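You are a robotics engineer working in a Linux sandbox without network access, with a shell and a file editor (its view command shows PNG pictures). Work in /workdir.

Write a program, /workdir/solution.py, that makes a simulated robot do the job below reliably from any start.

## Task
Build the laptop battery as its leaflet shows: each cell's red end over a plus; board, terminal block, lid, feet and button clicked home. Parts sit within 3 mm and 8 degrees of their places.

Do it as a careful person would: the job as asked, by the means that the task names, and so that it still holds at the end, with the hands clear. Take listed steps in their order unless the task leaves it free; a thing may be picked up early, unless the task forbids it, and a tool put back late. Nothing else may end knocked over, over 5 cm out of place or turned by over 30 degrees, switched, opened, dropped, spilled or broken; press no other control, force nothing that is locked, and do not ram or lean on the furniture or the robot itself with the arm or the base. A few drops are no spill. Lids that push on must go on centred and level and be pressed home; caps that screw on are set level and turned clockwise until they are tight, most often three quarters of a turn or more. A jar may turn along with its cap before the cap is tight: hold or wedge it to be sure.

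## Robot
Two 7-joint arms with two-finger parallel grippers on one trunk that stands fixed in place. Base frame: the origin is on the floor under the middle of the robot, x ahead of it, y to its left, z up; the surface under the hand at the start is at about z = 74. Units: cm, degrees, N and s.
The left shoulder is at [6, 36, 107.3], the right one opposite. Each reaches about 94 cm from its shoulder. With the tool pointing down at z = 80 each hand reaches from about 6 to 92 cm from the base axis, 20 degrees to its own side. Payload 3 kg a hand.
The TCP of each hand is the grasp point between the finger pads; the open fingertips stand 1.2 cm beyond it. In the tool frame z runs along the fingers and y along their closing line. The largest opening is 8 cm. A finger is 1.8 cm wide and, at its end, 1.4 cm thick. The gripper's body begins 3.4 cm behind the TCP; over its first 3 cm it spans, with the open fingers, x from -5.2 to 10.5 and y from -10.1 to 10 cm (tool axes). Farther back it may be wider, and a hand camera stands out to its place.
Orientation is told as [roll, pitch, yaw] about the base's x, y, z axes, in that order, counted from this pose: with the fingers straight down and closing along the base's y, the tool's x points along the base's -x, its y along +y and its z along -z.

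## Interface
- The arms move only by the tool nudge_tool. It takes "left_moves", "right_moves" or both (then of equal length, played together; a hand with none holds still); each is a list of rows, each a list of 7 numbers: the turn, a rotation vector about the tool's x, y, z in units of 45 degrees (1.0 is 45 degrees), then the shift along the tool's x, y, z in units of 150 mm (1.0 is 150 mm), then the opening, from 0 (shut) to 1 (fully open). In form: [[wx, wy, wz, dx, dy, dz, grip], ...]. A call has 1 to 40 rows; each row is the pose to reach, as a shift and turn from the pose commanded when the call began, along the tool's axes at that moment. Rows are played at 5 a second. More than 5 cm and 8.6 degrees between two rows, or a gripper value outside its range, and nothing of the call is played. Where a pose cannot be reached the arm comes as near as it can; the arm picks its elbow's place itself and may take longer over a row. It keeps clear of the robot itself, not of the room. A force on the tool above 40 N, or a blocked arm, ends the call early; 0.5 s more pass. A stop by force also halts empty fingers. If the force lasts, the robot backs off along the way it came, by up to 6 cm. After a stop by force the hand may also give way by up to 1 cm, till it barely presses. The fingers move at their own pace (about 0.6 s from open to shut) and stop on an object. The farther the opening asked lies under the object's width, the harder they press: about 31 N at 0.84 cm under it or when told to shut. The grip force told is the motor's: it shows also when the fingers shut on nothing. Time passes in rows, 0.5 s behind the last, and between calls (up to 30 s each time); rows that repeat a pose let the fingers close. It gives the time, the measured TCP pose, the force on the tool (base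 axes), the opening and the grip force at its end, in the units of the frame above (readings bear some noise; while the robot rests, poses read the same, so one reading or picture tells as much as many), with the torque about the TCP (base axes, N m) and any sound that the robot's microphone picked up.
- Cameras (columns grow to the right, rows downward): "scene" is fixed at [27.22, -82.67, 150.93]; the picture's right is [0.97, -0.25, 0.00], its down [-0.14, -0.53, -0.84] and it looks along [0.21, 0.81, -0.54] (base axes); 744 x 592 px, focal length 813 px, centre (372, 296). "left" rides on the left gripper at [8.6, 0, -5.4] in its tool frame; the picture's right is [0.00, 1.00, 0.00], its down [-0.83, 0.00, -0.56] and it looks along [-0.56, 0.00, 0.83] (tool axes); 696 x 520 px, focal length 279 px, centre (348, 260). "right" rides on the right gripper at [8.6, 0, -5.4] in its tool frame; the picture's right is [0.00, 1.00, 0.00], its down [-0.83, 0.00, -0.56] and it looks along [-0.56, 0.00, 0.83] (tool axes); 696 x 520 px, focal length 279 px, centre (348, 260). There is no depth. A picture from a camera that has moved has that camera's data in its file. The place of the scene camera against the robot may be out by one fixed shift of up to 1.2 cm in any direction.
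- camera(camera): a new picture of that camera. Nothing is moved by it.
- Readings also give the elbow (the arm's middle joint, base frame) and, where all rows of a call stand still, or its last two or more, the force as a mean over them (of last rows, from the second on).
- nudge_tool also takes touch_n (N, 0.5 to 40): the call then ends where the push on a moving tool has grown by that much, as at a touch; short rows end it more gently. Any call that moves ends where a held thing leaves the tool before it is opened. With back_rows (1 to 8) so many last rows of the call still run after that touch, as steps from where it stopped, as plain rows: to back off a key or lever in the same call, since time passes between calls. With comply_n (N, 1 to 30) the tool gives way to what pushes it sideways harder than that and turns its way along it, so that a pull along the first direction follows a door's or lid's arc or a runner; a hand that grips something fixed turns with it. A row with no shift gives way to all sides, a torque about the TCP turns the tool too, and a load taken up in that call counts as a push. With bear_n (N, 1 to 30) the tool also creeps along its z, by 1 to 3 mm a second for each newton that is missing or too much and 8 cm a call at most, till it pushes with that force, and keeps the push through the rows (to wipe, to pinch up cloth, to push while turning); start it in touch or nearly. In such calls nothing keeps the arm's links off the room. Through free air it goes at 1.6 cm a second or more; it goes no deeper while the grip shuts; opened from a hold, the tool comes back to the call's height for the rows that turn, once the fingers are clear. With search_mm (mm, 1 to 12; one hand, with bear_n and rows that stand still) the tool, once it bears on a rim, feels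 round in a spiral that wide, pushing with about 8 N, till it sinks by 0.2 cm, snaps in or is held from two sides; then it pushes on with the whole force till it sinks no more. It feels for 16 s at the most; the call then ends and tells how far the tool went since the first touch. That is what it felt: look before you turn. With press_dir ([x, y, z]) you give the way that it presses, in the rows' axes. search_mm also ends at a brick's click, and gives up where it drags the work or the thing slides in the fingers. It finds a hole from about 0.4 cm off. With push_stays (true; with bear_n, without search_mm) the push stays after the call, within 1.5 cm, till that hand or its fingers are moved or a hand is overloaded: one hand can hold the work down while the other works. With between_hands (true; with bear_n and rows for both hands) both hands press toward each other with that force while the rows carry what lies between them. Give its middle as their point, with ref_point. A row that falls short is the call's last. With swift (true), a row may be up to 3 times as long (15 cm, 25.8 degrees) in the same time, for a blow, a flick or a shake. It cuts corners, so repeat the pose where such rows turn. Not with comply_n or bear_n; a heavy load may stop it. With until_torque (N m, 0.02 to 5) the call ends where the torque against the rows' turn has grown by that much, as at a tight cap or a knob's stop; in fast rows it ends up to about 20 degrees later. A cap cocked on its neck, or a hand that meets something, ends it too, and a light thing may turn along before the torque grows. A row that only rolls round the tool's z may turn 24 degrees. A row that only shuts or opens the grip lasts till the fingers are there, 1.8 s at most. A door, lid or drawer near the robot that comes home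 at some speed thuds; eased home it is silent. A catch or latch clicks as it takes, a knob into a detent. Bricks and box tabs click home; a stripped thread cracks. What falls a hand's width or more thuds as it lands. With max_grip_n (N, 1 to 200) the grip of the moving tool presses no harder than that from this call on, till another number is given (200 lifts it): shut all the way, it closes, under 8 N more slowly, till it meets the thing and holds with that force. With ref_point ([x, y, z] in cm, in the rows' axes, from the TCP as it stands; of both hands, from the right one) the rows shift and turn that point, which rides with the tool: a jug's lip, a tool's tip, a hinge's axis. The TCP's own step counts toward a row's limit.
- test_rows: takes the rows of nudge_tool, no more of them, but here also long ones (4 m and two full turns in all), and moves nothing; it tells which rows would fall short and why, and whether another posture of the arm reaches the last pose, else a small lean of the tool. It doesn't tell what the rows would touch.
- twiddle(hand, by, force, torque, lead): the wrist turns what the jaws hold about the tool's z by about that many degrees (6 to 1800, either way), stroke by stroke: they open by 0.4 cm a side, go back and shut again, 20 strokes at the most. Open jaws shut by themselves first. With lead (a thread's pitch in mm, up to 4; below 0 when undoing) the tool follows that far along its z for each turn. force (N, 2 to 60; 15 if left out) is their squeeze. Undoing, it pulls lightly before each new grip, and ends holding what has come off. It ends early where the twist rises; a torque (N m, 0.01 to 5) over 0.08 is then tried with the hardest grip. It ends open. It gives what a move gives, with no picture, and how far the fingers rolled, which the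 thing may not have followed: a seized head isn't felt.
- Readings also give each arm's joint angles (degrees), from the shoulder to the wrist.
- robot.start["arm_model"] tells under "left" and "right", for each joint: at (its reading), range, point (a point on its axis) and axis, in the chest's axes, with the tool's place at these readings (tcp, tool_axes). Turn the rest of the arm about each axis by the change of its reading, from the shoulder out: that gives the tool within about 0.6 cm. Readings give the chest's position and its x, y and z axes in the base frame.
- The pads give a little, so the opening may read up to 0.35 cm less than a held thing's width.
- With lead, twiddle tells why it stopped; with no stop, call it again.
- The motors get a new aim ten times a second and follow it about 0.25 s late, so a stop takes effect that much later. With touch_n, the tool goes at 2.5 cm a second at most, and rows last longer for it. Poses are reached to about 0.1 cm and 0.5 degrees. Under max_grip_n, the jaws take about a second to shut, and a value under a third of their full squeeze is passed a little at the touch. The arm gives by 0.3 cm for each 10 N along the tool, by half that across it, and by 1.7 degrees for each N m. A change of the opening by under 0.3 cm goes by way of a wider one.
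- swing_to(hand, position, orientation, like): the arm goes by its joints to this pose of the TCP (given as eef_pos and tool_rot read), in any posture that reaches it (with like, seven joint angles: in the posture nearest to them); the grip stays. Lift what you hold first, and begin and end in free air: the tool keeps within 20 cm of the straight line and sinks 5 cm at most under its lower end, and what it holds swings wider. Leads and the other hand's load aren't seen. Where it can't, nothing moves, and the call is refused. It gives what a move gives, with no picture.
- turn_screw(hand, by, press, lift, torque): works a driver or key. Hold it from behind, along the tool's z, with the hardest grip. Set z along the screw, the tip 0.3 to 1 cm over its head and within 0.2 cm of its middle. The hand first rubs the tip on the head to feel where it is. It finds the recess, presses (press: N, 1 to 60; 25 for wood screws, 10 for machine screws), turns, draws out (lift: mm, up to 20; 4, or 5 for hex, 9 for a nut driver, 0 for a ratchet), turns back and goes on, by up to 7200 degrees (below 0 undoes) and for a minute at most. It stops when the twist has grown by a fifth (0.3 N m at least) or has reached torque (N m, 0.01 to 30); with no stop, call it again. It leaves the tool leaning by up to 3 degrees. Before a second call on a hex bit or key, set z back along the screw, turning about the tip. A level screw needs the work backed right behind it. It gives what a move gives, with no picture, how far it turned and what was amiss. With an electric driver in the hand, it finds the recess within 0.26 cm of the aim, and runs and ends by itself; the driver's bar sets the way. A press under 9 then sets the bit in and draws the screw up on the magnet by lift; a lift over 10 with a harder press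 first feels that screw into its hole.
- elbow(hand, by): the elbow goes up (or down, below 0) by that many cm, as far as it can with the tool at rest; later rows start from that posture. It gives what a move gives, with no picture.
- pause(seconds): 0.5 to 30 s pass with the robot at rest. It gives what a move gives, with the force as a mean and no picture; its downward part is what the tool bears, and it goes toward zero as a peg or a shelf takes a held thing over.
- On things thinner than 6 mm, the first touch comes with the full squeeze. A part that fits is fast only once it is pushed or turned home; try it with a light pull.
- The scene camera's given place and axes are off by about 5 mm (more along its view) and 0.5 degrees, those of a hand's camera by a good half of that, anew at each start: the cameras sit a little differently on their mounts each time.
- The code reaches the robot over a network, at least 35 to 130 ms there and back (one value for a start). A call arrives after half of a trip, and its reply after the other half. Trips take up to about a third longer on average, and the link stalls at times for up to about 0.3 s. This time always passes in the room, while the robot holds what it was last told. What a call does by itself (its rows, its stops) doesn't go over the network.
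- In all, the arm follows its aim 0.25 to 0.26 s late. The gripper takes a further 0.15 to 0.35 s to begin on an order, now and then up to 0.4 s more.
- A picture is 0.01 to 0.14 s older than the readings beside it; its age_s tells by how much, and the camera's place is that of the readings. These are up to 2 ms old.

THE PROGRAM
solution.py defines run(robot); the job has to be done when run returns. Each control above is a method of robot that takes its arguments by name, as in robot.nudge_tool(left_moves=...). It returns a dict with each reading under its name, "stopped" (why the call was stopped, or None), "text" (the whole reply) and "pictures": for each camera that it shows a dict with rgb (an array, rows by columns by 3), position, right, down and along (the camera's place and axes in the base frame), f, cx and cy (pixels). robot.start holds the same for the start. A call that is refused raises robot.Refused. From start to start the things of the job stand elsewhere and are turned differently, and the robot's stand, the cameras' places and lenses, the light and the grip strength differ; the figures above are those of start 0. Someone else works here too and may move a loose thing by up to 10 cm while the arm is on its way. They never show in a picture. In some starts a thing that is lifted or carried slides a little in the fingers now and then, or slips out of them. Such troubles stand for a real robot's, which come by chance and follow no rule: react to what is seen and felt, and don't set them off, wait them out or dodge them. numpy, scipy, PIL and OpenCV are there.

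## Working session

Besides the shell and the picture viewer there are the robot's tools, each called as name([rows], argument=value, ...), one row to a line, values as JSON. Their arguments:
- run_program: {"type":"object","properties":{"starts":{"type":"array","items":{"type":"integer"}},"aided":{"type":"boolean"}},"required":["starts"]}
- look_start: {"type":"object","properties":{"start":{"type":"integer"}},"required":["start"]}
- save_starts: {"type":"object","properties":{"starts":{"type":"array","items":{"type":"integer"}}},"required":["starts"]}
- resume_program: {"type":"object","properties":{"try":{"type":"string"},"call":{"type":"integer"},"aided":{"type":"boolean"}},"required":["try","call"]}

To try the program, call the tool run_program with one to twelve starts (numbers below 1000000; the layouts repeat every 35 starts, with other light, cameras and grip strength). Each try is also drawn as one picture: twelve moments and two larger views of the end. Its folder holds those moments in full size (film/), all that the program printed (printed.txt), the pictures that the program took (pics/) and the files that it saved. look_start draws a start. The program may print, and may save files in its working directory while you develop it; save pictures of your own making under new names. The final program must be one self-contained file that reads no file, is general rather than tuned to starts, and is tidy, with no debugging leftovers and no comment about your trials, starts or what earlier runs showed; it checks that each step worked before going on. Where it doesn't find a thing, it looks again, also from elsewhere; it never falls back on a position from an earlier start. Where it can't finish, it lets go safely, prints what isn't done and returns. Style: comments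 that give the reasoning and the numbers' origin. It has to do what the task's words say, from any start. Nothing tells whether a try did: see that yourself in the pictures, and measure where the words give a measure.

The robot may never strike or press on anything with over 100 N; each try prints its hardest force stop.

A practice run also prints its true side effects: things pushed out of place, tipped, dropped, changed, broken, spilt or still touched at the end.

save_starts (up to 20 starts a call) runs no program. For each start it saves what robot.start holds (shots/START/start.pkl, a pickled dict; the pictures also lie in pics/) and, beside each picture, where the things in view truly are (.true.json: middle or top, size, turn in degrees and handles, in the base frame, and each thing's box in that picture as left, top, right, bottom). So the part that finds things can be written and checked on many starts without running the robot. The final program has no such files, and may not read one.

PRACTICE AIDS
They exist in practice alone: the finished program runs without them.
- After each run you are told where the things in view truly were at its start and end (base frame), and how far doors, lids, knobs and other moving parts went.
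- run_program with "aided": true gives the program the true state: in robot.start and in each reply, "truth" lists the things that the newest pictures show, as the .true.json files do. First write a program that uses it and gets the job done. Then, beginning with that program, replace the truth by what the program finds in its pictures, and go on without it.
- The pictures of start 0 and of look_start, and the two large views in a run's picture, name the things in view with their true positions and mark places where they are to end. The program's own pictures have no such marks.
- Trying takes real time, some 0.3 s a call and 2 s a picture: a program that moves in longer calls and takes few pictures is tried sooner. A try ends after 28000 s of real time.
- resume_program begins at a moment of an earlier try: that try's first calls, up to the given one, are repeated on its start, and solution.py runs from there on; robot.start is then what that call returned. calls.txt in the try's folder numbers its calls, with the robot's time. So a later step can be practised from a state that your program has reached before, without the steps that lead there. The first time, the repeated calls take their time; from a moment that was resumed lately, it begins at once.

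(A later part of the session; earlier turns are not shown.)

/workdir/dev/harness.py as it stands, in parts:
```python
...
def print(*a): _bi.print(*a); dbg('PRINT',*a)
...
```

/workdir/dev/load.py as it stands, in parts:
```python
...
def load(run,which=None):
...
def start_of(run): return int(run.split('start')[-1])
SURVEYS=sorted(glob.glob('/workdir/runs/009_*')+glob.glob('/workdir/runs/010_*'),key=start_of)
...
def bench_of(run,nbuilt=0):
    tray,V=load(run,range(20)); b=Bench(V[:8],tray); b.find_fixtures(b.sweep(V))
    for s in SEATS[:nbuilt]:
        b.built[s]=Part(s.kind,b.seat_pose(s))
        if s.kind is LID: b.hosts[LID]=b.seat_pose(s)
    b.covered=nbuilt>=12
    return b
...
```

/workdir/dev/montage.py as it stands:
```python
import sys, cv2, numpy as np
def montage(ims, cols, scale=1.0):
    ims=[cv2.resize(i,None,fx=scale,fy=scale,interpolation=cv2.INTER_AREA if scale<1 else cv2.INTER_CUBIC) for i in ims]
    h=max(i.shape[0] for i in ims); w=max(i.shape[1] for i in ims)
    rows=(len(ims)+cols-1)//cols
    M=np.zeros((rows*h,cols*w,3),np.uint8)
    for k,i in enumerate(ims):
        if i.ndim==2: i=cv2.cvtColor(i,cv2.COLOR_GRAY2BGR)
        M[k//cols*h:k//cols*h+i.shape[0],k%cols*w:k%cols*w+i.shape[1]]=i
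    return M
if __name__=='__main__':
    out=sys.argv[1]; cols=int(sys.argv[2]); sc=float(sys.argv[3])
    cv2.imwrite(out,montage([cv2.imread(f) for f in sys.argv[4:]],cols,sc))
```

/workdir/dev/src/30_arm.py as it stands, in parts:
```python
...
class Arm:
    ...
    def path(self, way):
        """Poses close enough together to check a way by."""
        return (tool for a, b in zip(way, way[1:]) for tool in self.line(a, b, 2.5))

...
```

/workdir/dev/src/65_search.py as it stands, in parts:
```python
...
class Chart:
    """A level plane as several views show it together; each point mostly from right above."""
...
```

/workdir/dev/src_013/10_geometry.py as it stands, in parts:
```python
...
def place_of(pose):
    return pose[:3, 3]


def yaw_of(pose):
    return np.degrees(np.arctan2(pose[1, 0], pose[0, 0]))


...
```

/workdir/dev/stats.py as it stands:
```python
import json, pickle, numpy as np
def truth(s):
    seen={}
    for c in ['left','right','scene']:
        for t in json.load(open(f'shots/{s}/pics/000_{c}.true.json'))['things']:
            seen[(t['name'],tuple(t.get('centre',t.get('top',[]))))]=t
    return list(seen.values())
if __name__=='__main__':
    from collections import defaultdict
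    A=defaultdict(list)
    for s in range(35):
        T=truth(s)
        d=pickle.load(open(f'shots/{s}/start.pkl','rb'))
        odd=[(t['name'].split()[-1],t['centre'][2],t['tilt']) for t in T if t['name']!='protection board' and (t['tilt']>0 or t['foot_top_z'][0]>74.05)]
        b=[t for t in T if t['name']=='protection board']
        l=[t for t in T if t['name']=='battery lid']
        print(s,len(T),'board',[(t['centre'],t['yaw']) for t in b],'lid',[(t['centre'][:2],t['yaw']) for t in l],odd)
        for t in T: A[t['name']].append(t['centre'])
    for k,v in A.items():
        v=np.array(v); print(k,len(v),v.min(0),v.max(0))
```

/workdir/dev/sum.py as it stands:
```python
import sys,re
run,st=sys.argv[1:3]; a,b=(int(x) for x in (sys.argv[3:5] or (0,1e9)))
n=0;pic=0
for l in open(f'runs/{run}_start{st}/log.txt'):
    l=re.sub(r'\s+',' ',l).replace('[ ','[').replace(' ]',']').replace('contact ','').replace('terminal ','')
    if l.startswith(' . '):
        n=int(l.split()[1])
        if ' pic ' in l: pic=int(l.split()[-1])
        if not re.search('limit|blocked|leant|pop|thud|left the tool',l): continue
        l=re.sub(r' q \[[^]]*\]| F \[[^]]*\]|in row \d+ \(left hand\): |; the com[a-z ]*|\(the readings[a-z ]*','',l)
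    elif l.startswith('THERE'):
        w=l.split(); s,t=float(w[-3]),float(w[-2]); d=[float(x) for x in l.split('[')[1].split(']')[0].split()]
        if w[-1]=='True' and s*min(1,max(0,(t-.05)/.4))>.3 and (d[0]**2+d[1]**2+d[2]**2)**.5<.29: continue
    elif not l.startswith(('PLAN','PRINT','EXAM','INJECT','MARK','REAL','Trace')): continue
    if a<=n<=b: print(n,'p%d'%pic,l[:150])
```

run_program(starts=[30,32,33,4,1,3,7,12], aided=true)

```text
start 30: the program ran to its end; ended at 1114 s after 408 calls; force stops 0; side effects: none; picture: runs/019_start30/film.png
truly, at the start (base frame, cm): battery cell middle [31.3, 34.5, 74.9], turned -1.0 degrees; battery cell middle [46.9, 46.2, 74.9], turned 0.0 degrees; battery cell middle [36.3, 41.7, 75.3], turned -93.0 degrees; battery cell middle [57.3, 44.4, 75.3], turned -52.0 degrees; battery cell middle [32.2, 44.1, 74.9], turned 90.0 degrees; battery cell middle [61.9, 33.0, 74.9], turned -166.0 degrees; contact plate middle [44.9, 32.6, 74.9], turned -111.0 degrees; contact plate middle [42.9, 13.2, 74.9], turned 17.0 degrees; contact plate middle [65.7, 6.4, 74.9], turned 4.0 degrees; contact plate middle [38.3, -2.0, 74.9], turned 45.0 degrees; protection board middle [36.2, 10.5, 75.4], turned -90.0 degrees; terminal block middle [30.4, 2.6, 75.2], turned 50.0 degrees; battery lid middle [60.3, 12.9, 74.9], turned -89.0 degrees; battery foot middle [32.9, -12.7, 74.5], turned 78.0 degrees; battery foot middle [43.5, -9.4, 74.5], turned -154.0 degrees; release button middle [63.1, -6.6, 74.6], turned 154.0 degrees
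truly, at the end (base frame, cm): battery cell middle [31.3, 34.5, 74.9], turned -1.0 degrees; battery cell middle [46.9, 46.2, 74.9], turned 0.0 degrees; battery cell middle [36.3, 41.7, 75.3], turned -93.0 degrees; battery cell middle [57.3, 44.4, 75.3], turned -52.0 degrees; battery cell middle [32.2, 44.1, 74.9], turned 90.0 degrees; battery cell middle [61.9, 33.0, 74.9], turned -166.0 degrees; contact plate middle [44.9, 32.6, 74.9], turned -111.0 degrees; contact plate middle [42.9, 13.2, 74.9], turned 17.0 degrees; contact plate middle [65.6, 6.4, 74.9], turned 4.0 degrees; contact plate middle [38.3, -2.0, 74.9], turned 45.0 degrees; protection board middle [36.2, 10.5, 75.4], turned -90.0 degrees; terminal block middle [30.4, 2.6, 75.2], turned 50.0 degrees; battery lid middle [60.3, 12.9, 74.9], turned -89.0 degrees; battery foot middle [32.9, -12.7, 74.5], turned 78.0 degrees; battery foot middle [43.5, -9.4, 74.5], turned -154.0 degrees; release button middle [63.1, -6.6, 74.6], turned 154.0 degrees
Looking again, as the contact plate has turned too far in the fingers.
Looking again, as there is no free way.
Looking again, as there is no free way.
Looking again, as there is no free way.
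Looking again, as there is no free way.
Looking again, as there is no free way.
Looking again, as there is no free way.
Looking again, as there is no free way.
Looking again, as there is no free way.
Looking again, as there is no free way.
Not built in: contact plate, contact plate, contact plate, contact plate, cell, cell, cell, cell, cell, cell, board, terminal block, lid, foot, foot, button.

start 32: the program ran to its end; ended at 861 s after 499 calls; force stops 0; side effects: none; picture: runs/019_start32/film.png
truly, at the start (base frame, cm): battery cell middle [62.1, 48.0, 74.9], turned 20.0 degrees; battery cell middle [70.5, 40.5, 75.4], turned 44.0 degrees; battery cell middle [78.6, 49.3, 74.9], turned -40.0 degrees; battery cell middle [51.5, 41.6, 74.9], turned 50.0 degrees; battery cell middle [58.3, 32.3, 74.9], turned 14.0 degrees; battery cell middle [88.9, 42.5, 74.9], turned 84.0 degrees; contact plate middle [49.2, 17.7, 74.9], turned 30.0 degrees; contact plate middle [58.1, 3.2, 74.9], turned -21.0 degrees; contact plate middle [55.4, -3.9, 74.9], turned -127.0 degrees; contact plate middle [60.9, -6.9, 74.9], turned 160.0 degrees; protection board middle [56.2, 10.5, 75.4], turned -90.0 degrees; terminal block middle [81.4, -2.0, 75.2], turned 146.0 degrees; battery lid middle [78.7, 18.3, 74.9], turned -86.0 degrees; battery foot middle [62.5, 5.8, 74.5], turned -34.0 degrees; battery foot middle [73.5, -14.1, 74.5], turned -161.0 degrees; release button middle [72.0, -5.3, 74.6], turned -141.0 degrees
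truly, at the end (base frame, cm): battery cell middle [67.1, 17.8, 76.0], turned -90.0 degrees; battery cell middle [67.1, 24.9, 76.0], turned -90.0 degrees; battery cell middle [70.5, 10.4, 76.0], turned -90.0 degrees; battery cell middle [70.5, 17.7, 76.0], turned -90.0 degrees; battery cell middle [70.5, 24.9, 76.0], turned -90.0 degrees; battery cell middle [67.0, 10.5, 76.0], turned -90.0 degrees; contact plate middle [68.8, 21.3, 76.0], turned 90.0 degrees; contact plate middle [68.7, 6.9, 76.0], turned -90.0 degrees; contact plate middle [68.8, 28.5, 76.0], turned -90.0 degrees; contact plate middle [68.8, 14.1, 76.0], turned 90.0 degrees; protection board middle [69.2, 5.2, 75.9], turned -90.0 degrees; terminal block middle [81.4, -2.0, 75.2], turned 146.0 degrees; battery lid middle [79.3, 18.3, 74.9], turned -84.0 degrees; battery foot middle [62.5, 5.8, 74.5], turned -34.0 degrees; battery foot middle [73.5, -14.1, 74.5], turned -161.0 degrees; release button middle [72.0, -5.3, 74.6], turned -141.0 degrees
Looking again, as the hand did not arrive (the held thing left the tool).
Looking again, as the hand did not arrive (the held thing left the tool).
Looking again, as there is no way to grip a board.
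Looking again, as there is no way to grip a board.
Looking again, as there is no way to grip a board.
Looking again, as there is no way to grip a board.
Looking again, as there is no way to grip a board.
Looking again, as there is no way to grip a board.
Looking again, as there is no way to grip a board.
Looking again, as there is no way to grip a board.
Not built in: board, terminal block, lid, foot, foot, button.

start 33: the program ran to its end; ended at 1777 s after 1306 calls; force stops 0; side effects: bt cell on the floor; picture: runs/019_start33/film.png
truly, at the start (base frame, cm): battery cell middle [53.8, 38.0, 74.9], turned -6.0 degrees; battery cell middle [83.6, 48.1, 74.9], turned -176.0 degrees; battery cell middle [48.1, 55.1, 74.9], turned 52.0 degrees; battery cell middle [65.6, 54.4, 74.9], turned -137.0 degrees; battery cell middle [46.6, 46.1, 74.9], turned -126.0 degrees; battery cell middle [73.3, 37.5, 74.9], turned 13.0 degrees; contact plate middle [47.5, 7.5, 74.9], turned -74.0 degrees; contact plate middle [54.3, 6.5, 74.9], turned -170.0 degrees; contact plate middle [52.9, -2.0, 74.9], turned 94.0 degrees; contact plate middle [56.8, -8.9, 74.9], turned -160.0 degrees; protection board middle [49.5, 15.7, 75.4], turned -95.0 degrees; terminal block middle [64.9, 0.4, 75.2], turned -49.0 degrees; battery lid middle [75.6, 20.4, 74.9], turned -89.0 degrees; battery foot middle [76.6, 3.7, 74.5], turned 115.0 degrees; battery foot middle [57.9, 3.8, 74.5], turned 53.0 degrees; release button middle [57.2, 20.2, 74.6], turned -106.0 degrees
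truly, at the end (base frame, cm): battery cell middle [62.1, 22.6, 76.0], turned -90.0 degrees; battery cell middle [65.5, 22.8, 76.0], turned -90.0 degrees; battery cell middle [38.8, 42.3, 0.9], turned -118.0 degrees; battery cell middle [65.3, 15.5, 76.0], turned -90.0 degrees; battery cell middle [65.5, 29.9, 76.0], turned -90.0 degrees; battery cell middle [62.1, 29.9, 76.0], turned -90.0 degrees; contact plate middle [63.8, 33.5, 76.0], turned -90.0 degrees; contact plate middle [63.8, 19.1, 76.0], turned -89.0 degrees; contact plate middle [63.8, 11.9, 76.0], turned 90.0 degrees; contact plate middle [63.8, 26.3, 76.0], turned -90.0 degrees; protection board middle [49.5, 15.7, 75.4], turned -95.0 degrees; terminal block middle [64.9, 0.4, 75.2], turned -49.0 degrees; battery lid middle [75.6, 20.4, 74.9], turned -89.0 degrees; battery foot middle [76.6, 3.7, 74.5], turned 115.0 degrees; battery foot middle [57.9, 3.8, 74.5], turned 53.0 degrees; release button middle [57.2, 20.2, 74.6], turned -106.0 degrees
Looking again, as the hand did not arrive (the held thing left the tool).
Looking again, as the hand did not arrive (the held thing left the tool).
Looking again, as the cell is no longer where it was.
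Looking again, as the cell is not in the fingers.
Looking again, as the cell is not in the fingers.
Looking again, as the cell is not in the fingers.
Looking again, as the cell is not in the fingers.
Looking again, as the cell is no longer where it was.
Not built in: cell, board, terminal block, lid, foot, foot, button.

start 4: the program ran to its end; ended at 1152 s after 715 calls; force stops 2, the hardest at 40 N; side effects: none; picture: runs/019_start4/film.png
truly, at the start (base frame, cm): battery cell middle [38.6, 50.0, 74.9], turned 85.0 degrees; battery cell middle [28.9, 22.5, 74.9], turned -103.0 degrees; battery cell middle [28.6, 39.0, 74.9], turned 93.0 degrees; battery cell middle [69.5, 42.8, 74.9], turned 131.0 degrees; battery cell middle [51.6, 33.1, 74.9], turned 11.0 degrees; battery cell middle [61.8, 23.1, 74.9], turned 36.0 degrees; contact plate middle [40.8, -3.8, 74.9], turned -166.0 degrees; contact plate middle [31.7, 7.6, 74.9], turned -5.0 degrees; contact plate middle [38.8, 32.1, 74.9], turned -140.0 degrees; contact plate middle [28.7, 0.1, 74.9], turned 179.0 degrees; protection board middle [38.0, 8.3, 75.4], turned -91.0 degrees; terminal block middle [60.5, 30.4, 75.2], turned -111.0 degrees; battery lid middle [60.1, 2.7, 74.9], turned 95.0 degrees; battery foot middle [55.2, 24.0, 74.5], turned -106.0 degrees; battery foot middle [47.8, -13.9, 74.5], turned 173.0 degrees; release button middle [53.5, -4.3, 74.6], turned -102.0 degrees
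truly, at the end (base frame, cm): battery cell middle [50.5, 17.8, 76.0], turned -90.0 degrees; battery cell middle [47.1, 10.5, 76.0], turned -90.0 degrees; battery cell middle [50.5, 10.5, 76.0], turned -90.0 degrees; battery cell middle [47.1, 25.0, 76.0], turned -89.0 degrees; battery cell middle [47.0, 17.8, 76.0], turned -90.0 degrees; battery cell middle [50.5, 24.9, 76.0], turned -89.0 degrees; contact plate middle [48.8, 21.4, 76.0], turned -90.0 degrees; contact plate middle [48.8, 7.0, 76.0], turned 90.0 degrees; contact plate middle [48.7, 28.6, 76.0], turned -90.0 degrees; contact plate middle [48.8, 14.2, 76.0], turned 90.0 degrees; protection board middle [34.7, 4.3, 74.2], turned -90.0 degrees; terminal block middle [60.5, 30.4, 75.2], turned -111.0 degrees; battery lid middle [60.1, 2.7, 74.9], turned 95.0 degrees; battery foot middle [55.2, 24.0, 74.5], turned -106.0 degrees; battery foot middle [47.8, -13.9, 74.5], turned 173.0 degrees; release button middle [53.5, -4.3, 74.6], turned -102.0 degrees
Looking again, as the hand did not arrive (the held thing left the tool).
Looking again, as the hand did not arrive (the held thing left the tool).
Looking again, as the hand did not arrive (the held thing left the tool).
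Looking again, as the board is no longer where it was.
Looking again, as the board is no longer where it was.
Looking again, as the board is no longer where it was.
Looking again, as the board is no longer where it was.
Not built in: board, terminal block, lid, foot, foot, button.

start 1: the program ran to its end; ended at 938 s after 541 calls; force stops 0; side effects: none; picture: runs/019_start1/film.png
truly, at the start (base frame, cm): battery cell middle [84.0, 36.1, 74.9], turned 92.0 degrees; battery cell middle [42.7, 49.2, 74.9], turned -167.0 degrees; battery cell middle [65.1, 28.6, 74.9], turned 106.0 degrees; battery cell middle [72.1, 44.6, 74.9], turned -83.0 degrees; battery cell middle [62.3, 49.7, 74.9], turned 93.0 degrees; battery cell middle [55.3, 49.5, 74.9], turned -15.0 degrees; contact plate middle [54.0, -7.2, 74.9], turned -16.0 degrees; contact plate middle [41.4, 2.4, 74.9], turned -96.0 degrees; contact plate middle [42.4, 33.3, 74.9], turned -143.0 degrees; contact plate middle [61.6, 36.9, 75.5], turned 105.0 degrees; protection board middle [46.2, 10.5, 75.4], turned -90.0 degrees; terminal block middle [70.3, -4.7, 75.2], turned 93.0 degrees; battery lid middle [73.2, 20.5, 74.9], turned 96.0 degrees; battery foot middle [47.2, 32.3, 74.5], turned 133.0 degrees; battery foot middle [62.7, -10.5, 74.5], turned 139.0 degrees; release button middle [52.2, 21.2, 74.6], turned 43.0 degrees
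truly, at the end (base frame, cm): terminal block middle [58.7, 3.1, 76.3], turned 90.0 degrees; battery lid middle [58.7, 15.5, 76.9], turned -90.0 degrees; battery foot middle [58.7, 26.3, 77.8], turned 133.0 degrees; battery foot middle [58.8, 7.1, 77.8], turned 154.0 degrees; release button middle [58.7, 21.6, 77.9], turned -90.0 degrees; cell rest middle [58.2, 40.0, 74.3], turned -90.0 degrees; slotted stand middle [46.2, 18.6, 74.6], turned -90.0 degrees; battery shell middle [58.7, 15.5, 75.4], turned -90.0 degrees
Looking again, as the hand did not arrive (the held thing left the tool).
Looking again, as the hand did not arrive (the held thing left the tool).
Looking again, as the hand did not arrive (the held thing left the tool).
The button is down at its place, but no click was heard.
The battery is built.

start 3: the program ran to its end; ended at 946 s after 579 calls; force stops 0; side effects: none; picture: runs/019_start3/film.png
truly, at the start (base frame, cm): battery cell middle [59.7, 33.8, 75.1], turned -74.0 degrees; battery cell middle [47.7, 20.5, 74.9], turned 125.0 degrees; battery cell middle [64.4, 49.4, 74.9], turned 157.0 degrees; battery cell middle [81.3, 30.0, 74.9], turned 170.0 degrees; battery cell middle [84.8, 49.9, 74.9], turned -108.0 degrees; battery cell middle [75.1, 41.1, 75.4], turned -54.0 degrees; contact plate middle [59.3, 5.2, 74.9], turned 120.0 degrees; contact plate middle [49.8, 30.9, 74.9], turned -179.0 degrees; contact plate middle [55.0, 48.4, 74.9], turned 32.0 degrees; contact plate middle [82.1, -10.5, 74.9], turned 79.0 degrees; protection board middle [56.2, 10.5, 75.4], turned -90.0 degrees; terminal block middle [61.7, -0.8, 75.2], turned -14.0 degrees; battery lid middle [81.6, 12.4, 74.9],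 turned -98.0 degrees; battery foot middle [48.1, 10.9, 74.5], turned -14.0 degrees; battery foot middle [48.1, 0.4, 74.5], turned -135.0 degrees; release button middle [60.3, -7.1, 74.6], turned -56.0 degrees
truly, at the end (base frame, cm): terminal block middle [68.8, 3.1, 76.3], turned -90.0 degrees; battery lid middle [68.8, 15.5, 76.9], turned -90.0 degrees; battery foot middle [68.7, 7.1, 77.8], turned -29.0 degrees; battery foot middle [68.8, 26.3, 77.8], turned -135.0 degrees; release button middle [68.8, 21.7, 77.9], turned -90.0 degrees; cell rest middle [68.2, 40.0, 74.3], turned -90.0 degrees; slotted stand middle [56.2, 18.5, 74.6], turned -90.0 degrees; battery shell middle [68.8, 15.5, 75.4], turned -90.0 degrees
Looking again, as the hand did not arrive (the held thing left the tool).
Looking again, as the hand did not arrive (the held thing left the tool).
Looking again, as the hand did not arrive (the held thing left the tool).
The battery is built.

start 7: the program ran to its end; ended at 953 s after 610 calls; force stops 0; side effects: none; picture: runs/019_start7/film.png
truly, at the start (base frame, cm): battery cell middle [44.1, 32.0, 74.9], turned -96.0 degrees; battery cell middle [44.3, 40.4, 74.9], turned 55.0 degrees; battery cell middle [44.0, 22.0, 74.9], turned -1.0 degrees; battery cell middle [84.0, 39.8, 74.9], turned 51.0 degrees; battery cell middle [56.6, 48.7, 74.9], turned -3.0 degrees; battery cell middle [51.2, 32.5, 74.9], turned -17.0 degrees; contact plate middle [48.1, 2.0, 74.9], turned -48.0 degrees; contact plate middle [74.6, 29.2, 74.9], turned 84.0 degrees; contact plate middle [46.5, 48.3, 74.9], turned -34.0 degrees; contact plate middle [60.1, 42.5, 75.5], turned 136.0 degrees; protection board middle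 [52.6, 10.0, 75.4], turned -93.0 degrees; terminal block middle [62.2, -11.0, 75.2], turned 114.0 degrees; battery lid middle [75.8, 9.9, 74.9], turned -83.0 degrees; battery foot middle [43.5, 5.4, 74.5], turned -81.0 degrees; battery foot middle [66.4, -1.5, 74.5], turned 114.0 degrees; release button middle [55.0, -7.2, 74.6], turned -93.0 degrees
truly, at the end (base frame, cm): terminal block middle [63.7, 3.1, 76.3], turned 90.0 degrees; battery lid middle [63.7, 15.5, 76.9], turned -90.0 degrees; battery foot middle [63.8, 26.3, 77.8], turned -95.0 degrees; battery foot middle [63.7, 7.1, 77.8], turned 118.0 degrees; release button middle [63.8, 21.7, 77.9], turned -90.0 degrees; slotted stand middle [53.0, 18.0, 74.6], turned -93.0 degrees; cell rest middle [64.1, 41.2, 74.3], turned -93.0 degrees; battery shell middle [63.7, 15.5, 75.4], turned -90.0 degrees
Looking again, as the hand did not arrive (the held thing left the tool).
Looking again, as the hand did not rise (stopped in row 5 (left hand): the held thing left the tool; the commanded pose is now the measured one).
Looking again, as the hand did not arrive (the held thing left the tool).
Looking again, as the hand did not arrive (stopped in row 3 (left hand): the held thing left the tool; the commanded pose is now the measured one).
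Looking again, as the hand did not arrive (stopped in row 1 (left hand): the held thing left the tool; the commanded pose is now the measured one).
Looking again, as the hand did not arrive (the held thing left the tool).
The battery is built.

start 12: the program ran to its end; ended at 1216 s after 795 calls; force stops 0; side effects: none; picture: runs/019_start12/film.png
truly, at the start (base frame, cm): battery cell middle [59.5, 54.6, 74.9], turned 38.0 degrees; battery cell middle [45.3, 38.6, 74.9], turned -15.0 degrees; battery cell middle [63.3, 38.5, 75.1], turned -32.0 degrees; battery cell middle [50.0, 53.4, 74.9], turned 35.0 degrees; battery cell middle [67.9, 56.2, 74.9], turned 163.0 degrees; battery cell middle [74.8, 50.5, 75.1], turned 82.0 degrees; contact plate middle [49.6, 3.0, 74.9], turned -132.0 degrees; contact plate middle [75.8, 27.9, 74.9], turned -68.0 degrees; contact plate middle [75.2, 41.0, 74.7], turned -29.0 degrees; contact plate middle [51.0, 8.9, 74.9], turned -134.0 degrees; protection board middle [51.8, 16.1, 75.4], turned -88.0 degrees; terminal block middle [43.2, 30.5, 75.2], turned 128.0 degrees; battery lid middle [74.4, 8.3, 74.9], turned 82.0 degrees; battery foot middle [50.9, -6.2, 74.5], turned -120.0 degrees; battery foot middle [57.8, 35.1, 74.5], turned 9.0 degrees; release button middle [60.0, -4.8, 74.6], turned -136.0 degrees
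truly, at the end (base frame, cm): battery cell middle [62.1, 15.4, 76.0], turned -90.0 degrees; battery cell middle [65.4, 29.9, 76.0], turned -89.0 degrees; battery cell middle [62.0, 29.9, 76.0], turned -90.0 degrees; battery cell middle [65.5, 15.5, 76.0], turned -90.0 degrees; battery cell middle [62.1, 22.7, 76.0], turned -90.0 degrees; battery cell middle [65.4, 22.7, 76.0], turned -90.0 degrees; contact plate middle [63.8, 26.3, 76.0], turned -90.0 degrees; contact plate middle [63.8, 33.5, 76.0], turned -90.0 degrees; contact plate middle [63.8, 11.9, 76.0], turned -90.0 degrees; contact plate middle [63.8, 19.1, 76.0], turned -90.0 degrees; protection board middle [54.2, 11.8, 74.9], turned -90.0 degrees; terminal block middle [43.2, 30.5, 75.2], turned 128.0 degrees; battery lid middle [74.4, 8.3, 74.9], turned 82.0 degrees; battery foot middle [50.9, -6.2, 74.5], turned -120.0 degrees; battery foot middle [57.8, 35.1, 74.5], turned 9.0 degrees; release button middle [60.0, -4.8, 74.6], turned -136.0 degrees
Looking again, as the hand did not arrive (the held thing left the tool).
Looking again, as the hand did not arrive (the held thing left the tool).
Looking again, as the hand did not arrive (the held thing left the tool).
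Looking again, as the hand did not arrive (the held thing left the tool).
Looking again, as the board is not in the fingers.
Looking again, as the board is no longer where it was.
Looking again, as the board is no longer where it was.
Looking again, as the board is no longer where it was.
Looking again, as the board is no longer where it was.
Looking again, as the board is no longer where it was.
Looking again, as the board is no longer where it was.
Looking again, as the board is not in the fingers.
Looking again, as the board is no longer where it was.
Not built in: board, terminal block, lid, foot, foot, button.
```

```bash
cd /workdir; export OMP_NUM_THREADS=1; python dev/sum.py 019 30 | head -8; ./lg 019 30 43 62 150 | cut -c5-; awk '/^  \. (49|50|5[0-9]|6[0-9]|7[0-9]) t/' runs/019_start30/log.txt | grep -o '^  \. [0-9]*\|q \[.*\] e [0-9]*' | paste - - | sed -n '1p;8p;$p'
```

```text
34 p19 PLAN plate True 4.2 [65.5 6.4 76.38 1.84 -24.96 0. 4.21] 5.2 
43 p21 PRINT Looking again, as the plate has turned too far in the fingers. 
57 p25 EXAMINED plate [65.77 6.45 75.1] 0.0 [65.58 6.44 74.85] [-0. -0. 1.] 0.63 
92 p52 PLAN plate False 6 [42.6 13.21 77.3 0. 25. -0. -0.] 0.0 
92 p52 PRINT Looking again, as there is no free way. 
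128 p79 PLAN plate False 6 [42.64 13.35 77.3 12.5 21.65 -0. -30.] 0.0 
128 p79 PRINT Looking again, as there is no free way. 
163 p106 PLAN plate False 6 [42.74 13.46 77.3 21.65 12.5 -0. -60.] 0.0 
 contact plate [0.45 0.01 1.35] [-0.14 -0.01  0.06  0.02  5.96 -0.04] 0.37 wide [-0.33  0.01  0.25 -0.03  9.37 -0.04] 0.42
T Looking again as the contact plate has turned too far in the fingers.
44 t82  [65.82 6.46 80.51] [-0.2 -19.9 4.7] F [-0.3 0.0 -1.0] w 5.09   | plate [ 0.6 -0.1  1.5] tilt 6
45 t86 T2.0 [65.68 6.41 78.6] [-0.2 -19.9 4.8] F [0.7 -0.1 0.0] w 5.09   | plate [0.6 0.  1.5] tilt 6
46 t91 T2.0 [65.72 6.42 76.86] [-0.2 -19.9 4.8] F [0.0 0.3 0.1] w 5.09   | plate [ 0.6 -0.   1.5] tilt 6
47 t92 T2.0 [65.73 6.44 76.52] [-0.2 -19.9 4.8] F [0.4 1.0 0.5] w 5.09 TOUCH| plate [ 0.5 -0.   1.4] tilt 6
48 t94  [65.73 6.45 76.52] [-0.2 -19.9 4.3] F [-0.1 -0.4 0.5] w 5.94   | plate [ 0.7 -0.   1.5] tilt 0
49 t95  [65.68 6.48 79.54] [-0.2 -19.9 4.2] F [-0.3 0.6 0.6] w 5.94   
50 t96  [65.64 6.45 81.58] [-0.2 -19.9 4.3] F [-1.1 0.6 0.5] w 5.94   
51 t103  [64.33 4.29 83.96] [-0.1 24.8 -130.6] F [-0.6 0.1 0.4] w 8.01   
54 t107  [54.34 1.63 83.85] [-0.1 24.8 -130.6] F [-0.1 -0.2 1.2] w 8.01   
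56 t108  [62.76 -5.66 83.69] [-0.4 25.2 -130.7] F [-1.2 0.2 0.7] w 8.01   
INED contact plate [65.77  6.45 75.1 ] 0.0 [65.58  6.44 74.85] [-0. -0.  1.] 0.63
E button False 3 0.3 [ 0.01  0.   -0.01 -0.21  0.01 -0.44] 0.78 0.98 True
E contact plate False 3 0.3 [-0.   -0.    0.01  0.18  0.06  0.16] 0.72 0.94 True
61 t124  [34.99 -8.61 89.41] [-0.1 24.8 0.0] F [-0.3 -0.4 -0.1] w 8.01   
  . 49	q [48, 42, -20, 112, 6, 12, 33] e 18
  . 65	q [41, 53, -10, 60, 9, 68, 31] e 17
  . 79	q [47, 36, -6, 98, 14, 56, 34] e 18
```

```bash
cd /workdir && export OMP_NUM_THREADS=1; cat > /tmp/a.py <<'E'
exec(open('dev/load.py').read())
for run in ['runs/019_start30']+[r for r in SURVEYS if start_of(r)%35==30]:
    b=bench_of(run); print(run,place_of(b.frame),yaw_of(b.frame),b.left,b.right,b.near)
run='runs/019_start30'; tray,V=load(run,range(8))
c=Chart(V,tray,(-55,45),(-35,34),.25); a=np.percentile(c.grain[abs(c.ys)<20,:,0],30,axis=0)
print([(float(x),round(float(s),2)) for x,s in zip(c.xs,a) if s>.2 and x<-15])
im=np.uint8(np.clip((c.tones[...,0]+1.2)/1.6,0,1)*255)[::-1]; im=cv2.resize(cv2.cvtColor(im,cv2.COLOR_GRAY2BGR),(696,520))
cv2.imwrite('out/a.png',np.hstack([im,V[6].raw]))
E
python /tmp/a.py
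```

```text
runs/019_start30 [48.7  15.56 73.99] -89.96939287723775 -20.12990462138219 30.089861390364742 -24.1393483899698
[(-42.0, 0.23), (-41.75, 0.24), (-41.5, 0.25), (-41.25, 0.26), (-41.0, 0.22), (-40.75, 0.26), (-40.5, 0.53), (-40.25, 0.59), (-40.0, 0.42), (-39.75, 0.47), (-39.5, 0.47), (-39.25, 0.23), (-20.25, 0.38), (-20.0, 0.36)]
```

View /workdir/out/a.png

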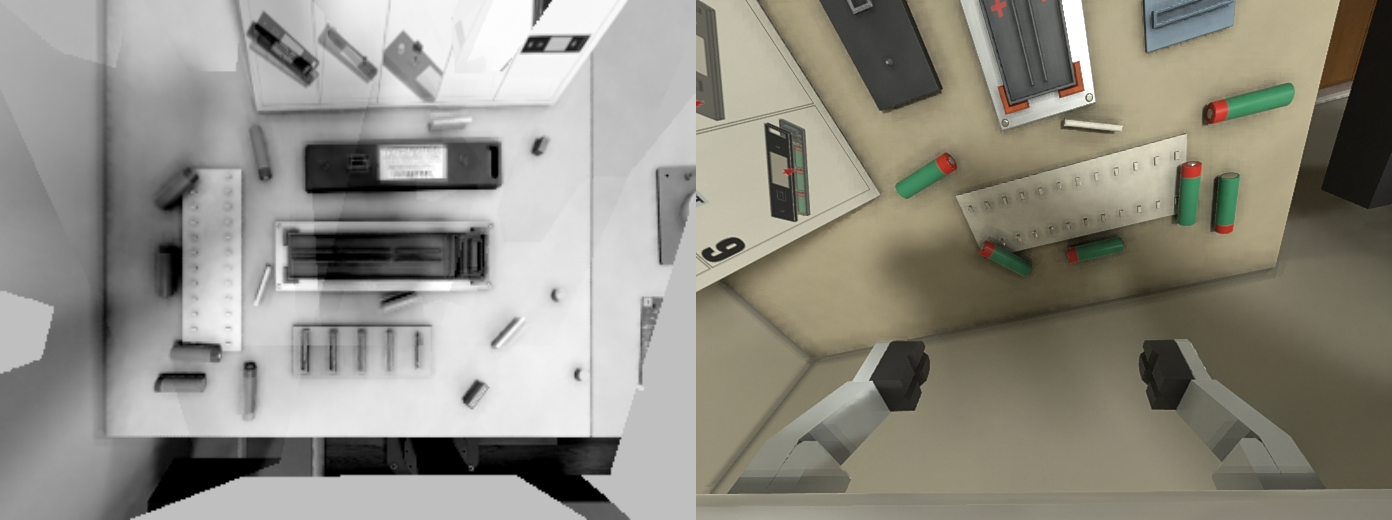

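```bash
cd /workdir && export OMP_NUM_THREADS=1; cat > /tmp/a.py <<'E'
exec(open('dev/load.py').read())
R={p:[] for p in (10,20,30)}
for run in sorted(glob.glob('runs/009*')+glob.glob('runs/01[0-9]_*')):
    if not os.path.exists(run+'/cal.npz') or len(glob.glob(run+'/pics/*left.png'))<18: continue
    tray,V=load(run,range(8)); c=Chart(V,tray,(-55,45),(-35,34),.25)
    for p in R:
        a=np.percentile(c.grain[abs(c.ys)<22,:,0],p,axis=0); b=np.percentile(-c.grain[:,abs(c.xs)<27,0],p,axis=1); x,y=c.xs,c.ys
        R[p].append([a[abs(x+40.4)<1].max(),a[(x>-38)&(x<-17)].max(),a[(x>-38)&(x<-33)].max(),a[abs(x-30)<1].max(),a[(x>17)&(x<28.5)].max(),b[abs(y+24)<1].max(),b[(y>-22.5)&(y<-6)].max()])
for p in R: r=np.sort(R[p],0); print(p,len(r),'true min',r[:3,[0,3,5]].T.round(2).tolist(),'false max',r[-2:,[1,2,4,6]].T)
E
python /tmp/a.py | tr -s ' \n' ' ' | sed -E 's/([0-9]\.[0-9]{2})[0-9]+/\1/g; s/ ([123]0 [0-9]+ true)/\n\1/g'; echo; python dev/sum.py 019 33 | sed -n '8,45p'
```

```text
10 68 true min [[0.28, 0.34, 0.34], [0.0, 0.0, 0.0], [0.0, 0.0, 0.0]] false max [[ 0.01 0.06] [-0.04 -0.03] [ 0. 0.01] [ 0.02 0.02]]
20 68 true min [[0.37, 0.40, 0.44], [0.00, 0.14, 0.28], [-0.0, -0.0, -0.0]] false max [[ 0.04 0.14] [-0.01 0. ] [ 0.01 0.01] [ 0.03 0.1 ]]
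30 68 true min [[0.43, 0.46, 0.52], [0.50, 0.52, 0.52], [0.0, 0.0, 0.0]] false max [[0.16 0.28] [0.02 0.03] [0.01 0.02] [0.05 0.11]] 
127 p36 PLAN plate True 0.25 [54.16 1.94 76.23 -0.01 -0.04 0. -176.65] 0.48 
146 p39 PLAN cell True 0.2 [46.57 46.15 75.73 -0.06 0.04 0. -125.73] 1.8 
167 p42 PLAN cell True 0.97 [73.17 37.52 75.71 -0. 0.01 0. 12.43] 1.8 
185 p45 PLAN cell True 1.76 [83.59 48.12 75.81 0.52 -6.9 0. -175.68] 1.8 
204 p48 PLAN cell True 1.97 [53.69 38.01 75.72 0. 0.01 -0. -5.74] 1.8 
222 p51 PLAN cell False 3.17 [65.63 54.45 75.51 -0.06 0.06 0. 113.58] 6.5 
245 p56 EXAMINED cell [49.63 2.09 74.87] 0.0 [49.77 2.12 74.86] [-0. 0. 1.] 0.73 
245 p56 PLAN cell True 0.39 [49.77 2.12 75.7 -0.02 -0.01 0. -58.85] 1.8 
268 p59 PLAN cell False 5.9 [48.22 54.95 75.95 9.09 11.93 -0. 64.53] 1.8 
274 p60 INJECT cell 0.56 
276 p60  . 276 t500 [48.11, 25.71, 80.7] [13.2, -1.1, 21.3] w 0.01 e 32 {'heard': 'thud'} 
276 p60 PRINT Looking again, as the hand did not arrive (the held thing left the tool). 
291 p67 EXAMINED cell [61.47 22.58 77.4] 0.42 
323 p83 EXAMINED cell [61.85 23.35 77.65] 0.46 
331 p87 EXAMINED cell [65.02 15.6 77.21] 0.42 
393 p118 EXAMINED cell [65.09 23.55 77.83] 0.34 
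401 p122 EXAMINED cell [61.84 23.08 78.09] 0.34 
433 p138 EXAMINED cell [61.75 23.72 77.74] 0.36 
447 p145 EXAMINED cell [64.47 23. 78.17] 0.37 
479 p161 EXAMINED cell [61.81 23.34 77.61] 0.43 
517 p180 EXAMINED cell [61.61 31.79 77.76] 0.4 
549 p196 EXAMINED cell [65.14 23.5 77.51] 0.39 
557 p200 EXAMINED cell [61.81 23.54 77.71] 0.36 
591 p216 EXAMINED cell [61.85 23.53 77.31] 0.43 
605 p223 EXAMINED cell [64.49 22.96 78.03] 0.44 
637 p239 EXAMINED cell [65.04 15.56 77.2] 0.44 
675 p258 EXAMINED cell [61.62 32.02 77.77] 0.37 
707 p274 EXAMINED cell [64.99 15.66 77.34] 0.43 
745 p293 EXAMINED cell [61.59 32.21 78.06] 0.38 
777 p309 EXAMINED cell [61.82 23.52 77.69] 0.41 
785 p313 EXAMINED cell [65.16 23.5 77.47] 0.38 
817 p329 EXAMINED cell [64.58 24.76 78.34] 0.29 [62.25 22.45 77.22] [0. -0.02 1.] 0.46 
817 p329 PLAN cell True 1.42 [62.25 22.43 78.18 1.42 0.07 -0. -88.87] 1.8 
819 p330 THERE cell False 1 0.3 [0. -0.07 -0.01 -0. 0.09 -1.43] 0.29 0.86 True 
819 p330 PRINT Looking again, as the cell is no longer where it was. 
834 p337 EXAMINED cell [64.81 15.92 77.49] 0.4 
842 p341 EXAMINED cell [64.67 22.93 78.21] 0.35 
874 p357 EXAMINED cell [61.87 23.16 77.23] 0.34 
```

```bash
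cd /workdir && export OMP_NUM_THREADS=1; for s in 4 12; do echo "== $s"; python dev/sum.py 019 $s | grep -A22 "INJECT board" | grep -v "^[0-9]* p[0-9]* PRINT.*arrive" | cut -c1-130; done;  python dev/sum.py 019 32 | grep -A3 "INJECT board"; python dev/sum.py 019 1 | tail -9; cat dev/slips.py | head -20
```

```text
== 4
444 p106 INJECT board 0.09 
461 p113 EXAMINED board [40.18 4.18 74.11] 0.55 [40.17 4.2 74.18] [-0.03 1. -0.] 0.57 
461 p113 PLAN board False 6 [40.17 4.2 75.51 -0. -0. 0. -0.] 0.0 
467 p114  . 467 t800 {'bear_n': 4.0} [37.75, 4.21, 75.6] [0.1, -0.2, -0.2] w 0.71 e 24 the force on the tool passed its limit at 4
476 p118 EXAMINED board [34.17 4.2 74.18] 0.0 
490 p125 EXAMINED board [46.12 17.76 75.91] 0.59 [47.95 18.59 76.92] [-0.12 -0. 0.99] 0.41 
490 p125 PLAN board True 0.25 [47.78 18.58 78.3 0.12 -7.11 0. -0.48] 4.4 
492 p126 THERE board False 1 0.3 [0.09 -0.13 -0.02 0.22 -0.13 2.28] 0.3 0.77 True 
492 p126 PRINT Looking again, as the board is no longer where it was. 
507 p133 EXAMINED board [39.49 3.94 74.1] 0.68 [39.5 3.96 74.16] [0.04 1. -0.] 0.62 
507 p133 PLAN board False 6 [39.5 4.25 75.76 25. 0. -0. -90.] 0.0 
522 p138 EXAMINED board [33.7 5.52 74.16] 0.0 [38.1 4.39 74.16] [0. 1. 0.] 0.6 
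522 p138 PLAN board False 6 [38.1 4.39 75.49 0. -0. 0. -0.] 0.0 
537 p143 EXAMINED board [32.1 4.39 74.16] 0.0 
551 p150 EXAMINED board [37.48 4.27 74.09] 0.59 [37.5 4.28 74.16] [0.01 1. -0.] 0.6 
551 p150 PLAN board False 6 [37.5 4.28 75.49 -0. -0. 0. 0.] 0.0 
566 p155 EXAMINED board [31.5 4.28 74.16] 0.0 
580 p162 EXAMINED board [51.31 17.72 76.27] 0.67 
588 p166 EXAMINED board [46.79 16.8 78.49] 0.33 [50.96 18.46 77.44] [-0.26 -0.03 0.97] 0.44 
588 p166 PLAN board True 0.25 [50.6 18.42 78.78 1.6 -15.1 0. 0.29] 4.4 
590 p167 THERE board False 1 0.3 [-0.04 -0.08 0.01 -0.2 -0.02 -0.97] 0.06 0.03 True 
590 p167 PRINT Looking again, as the board is no longer where it was. 
== 12
417 p89 INJECT board 0.57 
434 p96 EXAMINED board [60.82 22.51 77.54] 0.78 [62.96 23.38 77.16] [-0.09 0.01 1.] 0.38 
434 p96 PLAN board True 0.5 [62.84 23.39 78.54 -0.41 -5.07 0. 0.47] 4.4 
436 p97 THERE board False 1 0.3 [0.1 -0.01 -0.01 0.01 -0.18 0.24] 0.3 0.78 True 
439 p97 PRINT Looking again, as the board is not in the fingers. 
454 p104 EXAMINED board [64.15 30.07 77.36] 0.54 
486 p120 EXAMINED board [64.19 30.79 77.03] 0.54 
518 p136 EXAMINED board [64.32 30.02 76.8] 0.54 
532 p143 EXAMINED board [63.37 16.78 77.51] 0.82 
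564 p159 EXAMINED board [64.1 30.22 77.92] 0.52 [64.36 30.8 76.45] [-0.04 -0.04 1.] 0.48 
564 p159 PLAN board True 4.09 [64.36 30.8 78.31 -0. 0. 0. 0.78] 4.4 
566 p160 THERE board False 1 0.3 [-0.12 -0.01 -0. 0.04 0.11 2.] 0.24 0.84 True 
566 p160 PRINT Looking again, as the board is no longer where it was. 
581 p167 EXAMINED board [62.77 23.87 77.54] 0.55 [62.88 23.94 77.52] [-0.04 -0.01 1.] 0.5 
581 p167 PLAN board True 0.34 [62.83 23.93 78.91 0.39 -2.1 0. 0.48] 4.4 
583 p168 THERE board False 1 0.3 [0.05 -0.07 -0. -0.02 -0.03 0.11] 0.24 0.41 True 
583 p168 PRINT Looking again, as the board is no longer where it was. 
598 p175 EXAMINED board [64.23 30.13 77.16] 0.58 [64.36 30.06 77.3] [-0.02 0.05 1.] 0.4 
598 p175 PLAN board True 1.22 [64.33 30.13 78.69 -3.04 -1.15 0. -179.32] 4.4 
601 p176 THERE board False 1 0.3 [-0.17 0.07 0.01 -0.06 0.08 -1.26] 0.21 0.65 True 
601 p176 PRINT Looking again, as the board is no longer where it was. 
608 p179 THERE plate True 1 0.3 [-0.06 -0.03 -0. 0.01 -0.03 -0.18] 0.44 0.26 True 
341 p73 INJECT board 0.96 
343 p73 PRINT Looking again, as the hand did not arrive (the held thing left the tool). 
358 p80 EXAMINED board [67.92 5.11 76.05] 0.52 [67.93 5.12 76.07] [0.13 -0.99 0.02] 0.63 
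358 p80 PLAN board False 10 [67.93 5.12 77.4 0. -0. 0. -60.] 0.0 
475 p107 EXAMINED button [59.08 20.97 78.27] 0.65 [59.11 20.98 78.19] [-0.59 -0.8 0.08] 0.61 
475 p107 PLAN button False 4.74 [58.74 20.5 79.31 21.16 -16.24 0. 53.89] 2.0 
497 p112 MARK button [-0. -0. 1.] 0.9 [1.03 1.35 1.21] 
497 p112 MARK button [0. 0. -1.] -0.91 [16.52 3.29 10.54] 
497 p112 EXAMINED button [49.13 2.99 74.69] 0.0 [49.08 2.8 74.61] [-0. -0. 1.] 0.81 
497 p112 PLAN button True 0.48 [49.08 2.8 75.78 0. -0. 0. -6.67] 1.0 
517 p115 PRINT The button is down at its place, but no click was heard. 
541 p118 PRINT The battery is built. 
541 p118 REAL 970 cpu 30 
import re,sys,glob,numpy as np
pat=re.compile(r"\. (\d+) t(\d+) (\{.*?\})? ?\[(.*?)\] \[(.*?)\] F \[(.*?)\] w ([\d.]+) .* e -?\d+ (.*?)(?:\| +(\w+) \[(.*?)\] tilt (\d+))?$")
for d in sorted(glob.glob('runs/%s_*'%sys.argv[1]),key=lambda d:int(d.split('start')[1])):
    prev=None; plan=''; t0=None
    for l in open(d+'/log.txt'):
        if l.startswith('PLAN'): plan=l.strip(); prev=None; t0=None; gw=float(plan.split()[-1])
        m=pat.search(l)
        if not m or not plan: continue
        n,t,opt,pos,rot,F,w,note,name,p,tilt=m.groups(); w=float(w)
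        holding=gw-0.25<w<gw+0.05
        if holding and t0 is None: t0=int(t)
        if 'left the tool' in note: print(d[9:],n,'OUT after %ds'%(int(t)-(t0 or 0)),plan[5:25],gw,'at',pos,rot,name,p)
        if holding and p and name in plan:
            p=np.array(p.split(),float)
            if prev is not None and abs(p-prev[0]).max()>0.25: print(d[9:],n,'slide after %ds'%(int(t)-t0),name,gw,prev[0],'->',p,'tilt',prev[1],tilt,opt or '')
            prev=(p,tilt)
        elif not holding: prev=None
```

```bash
cd /workdir && ls && wc -l dev/src/*.py && cat mk
```

```text
dev
lg
mk
out
pics
runs
shots
solution.py
start0
   116 dev/src/10_geometry.py
   181 dev/src/20_kinds.py
   212 dev/src/30_arm.py
   133 dev/src/40_views.py
    87 dev/src/50_tray.py
   144 dev/src/60_fitting.py
   153 dev/src/65_search.py
   251 dev/src/70_bench.py
   353 dev/src/80_planner.py
   173 dev/src/85_hand.py
   310 dev/src/90_job.py
  2113 total
#!/bin/sh
cd /workdir; cat dev/src/*.py $1 dev/harness.py > solution.py; python -m pyflakes solution.py 2>/dev/null; python -c "import ast;ast.parse(open('solution.py').read())"
```

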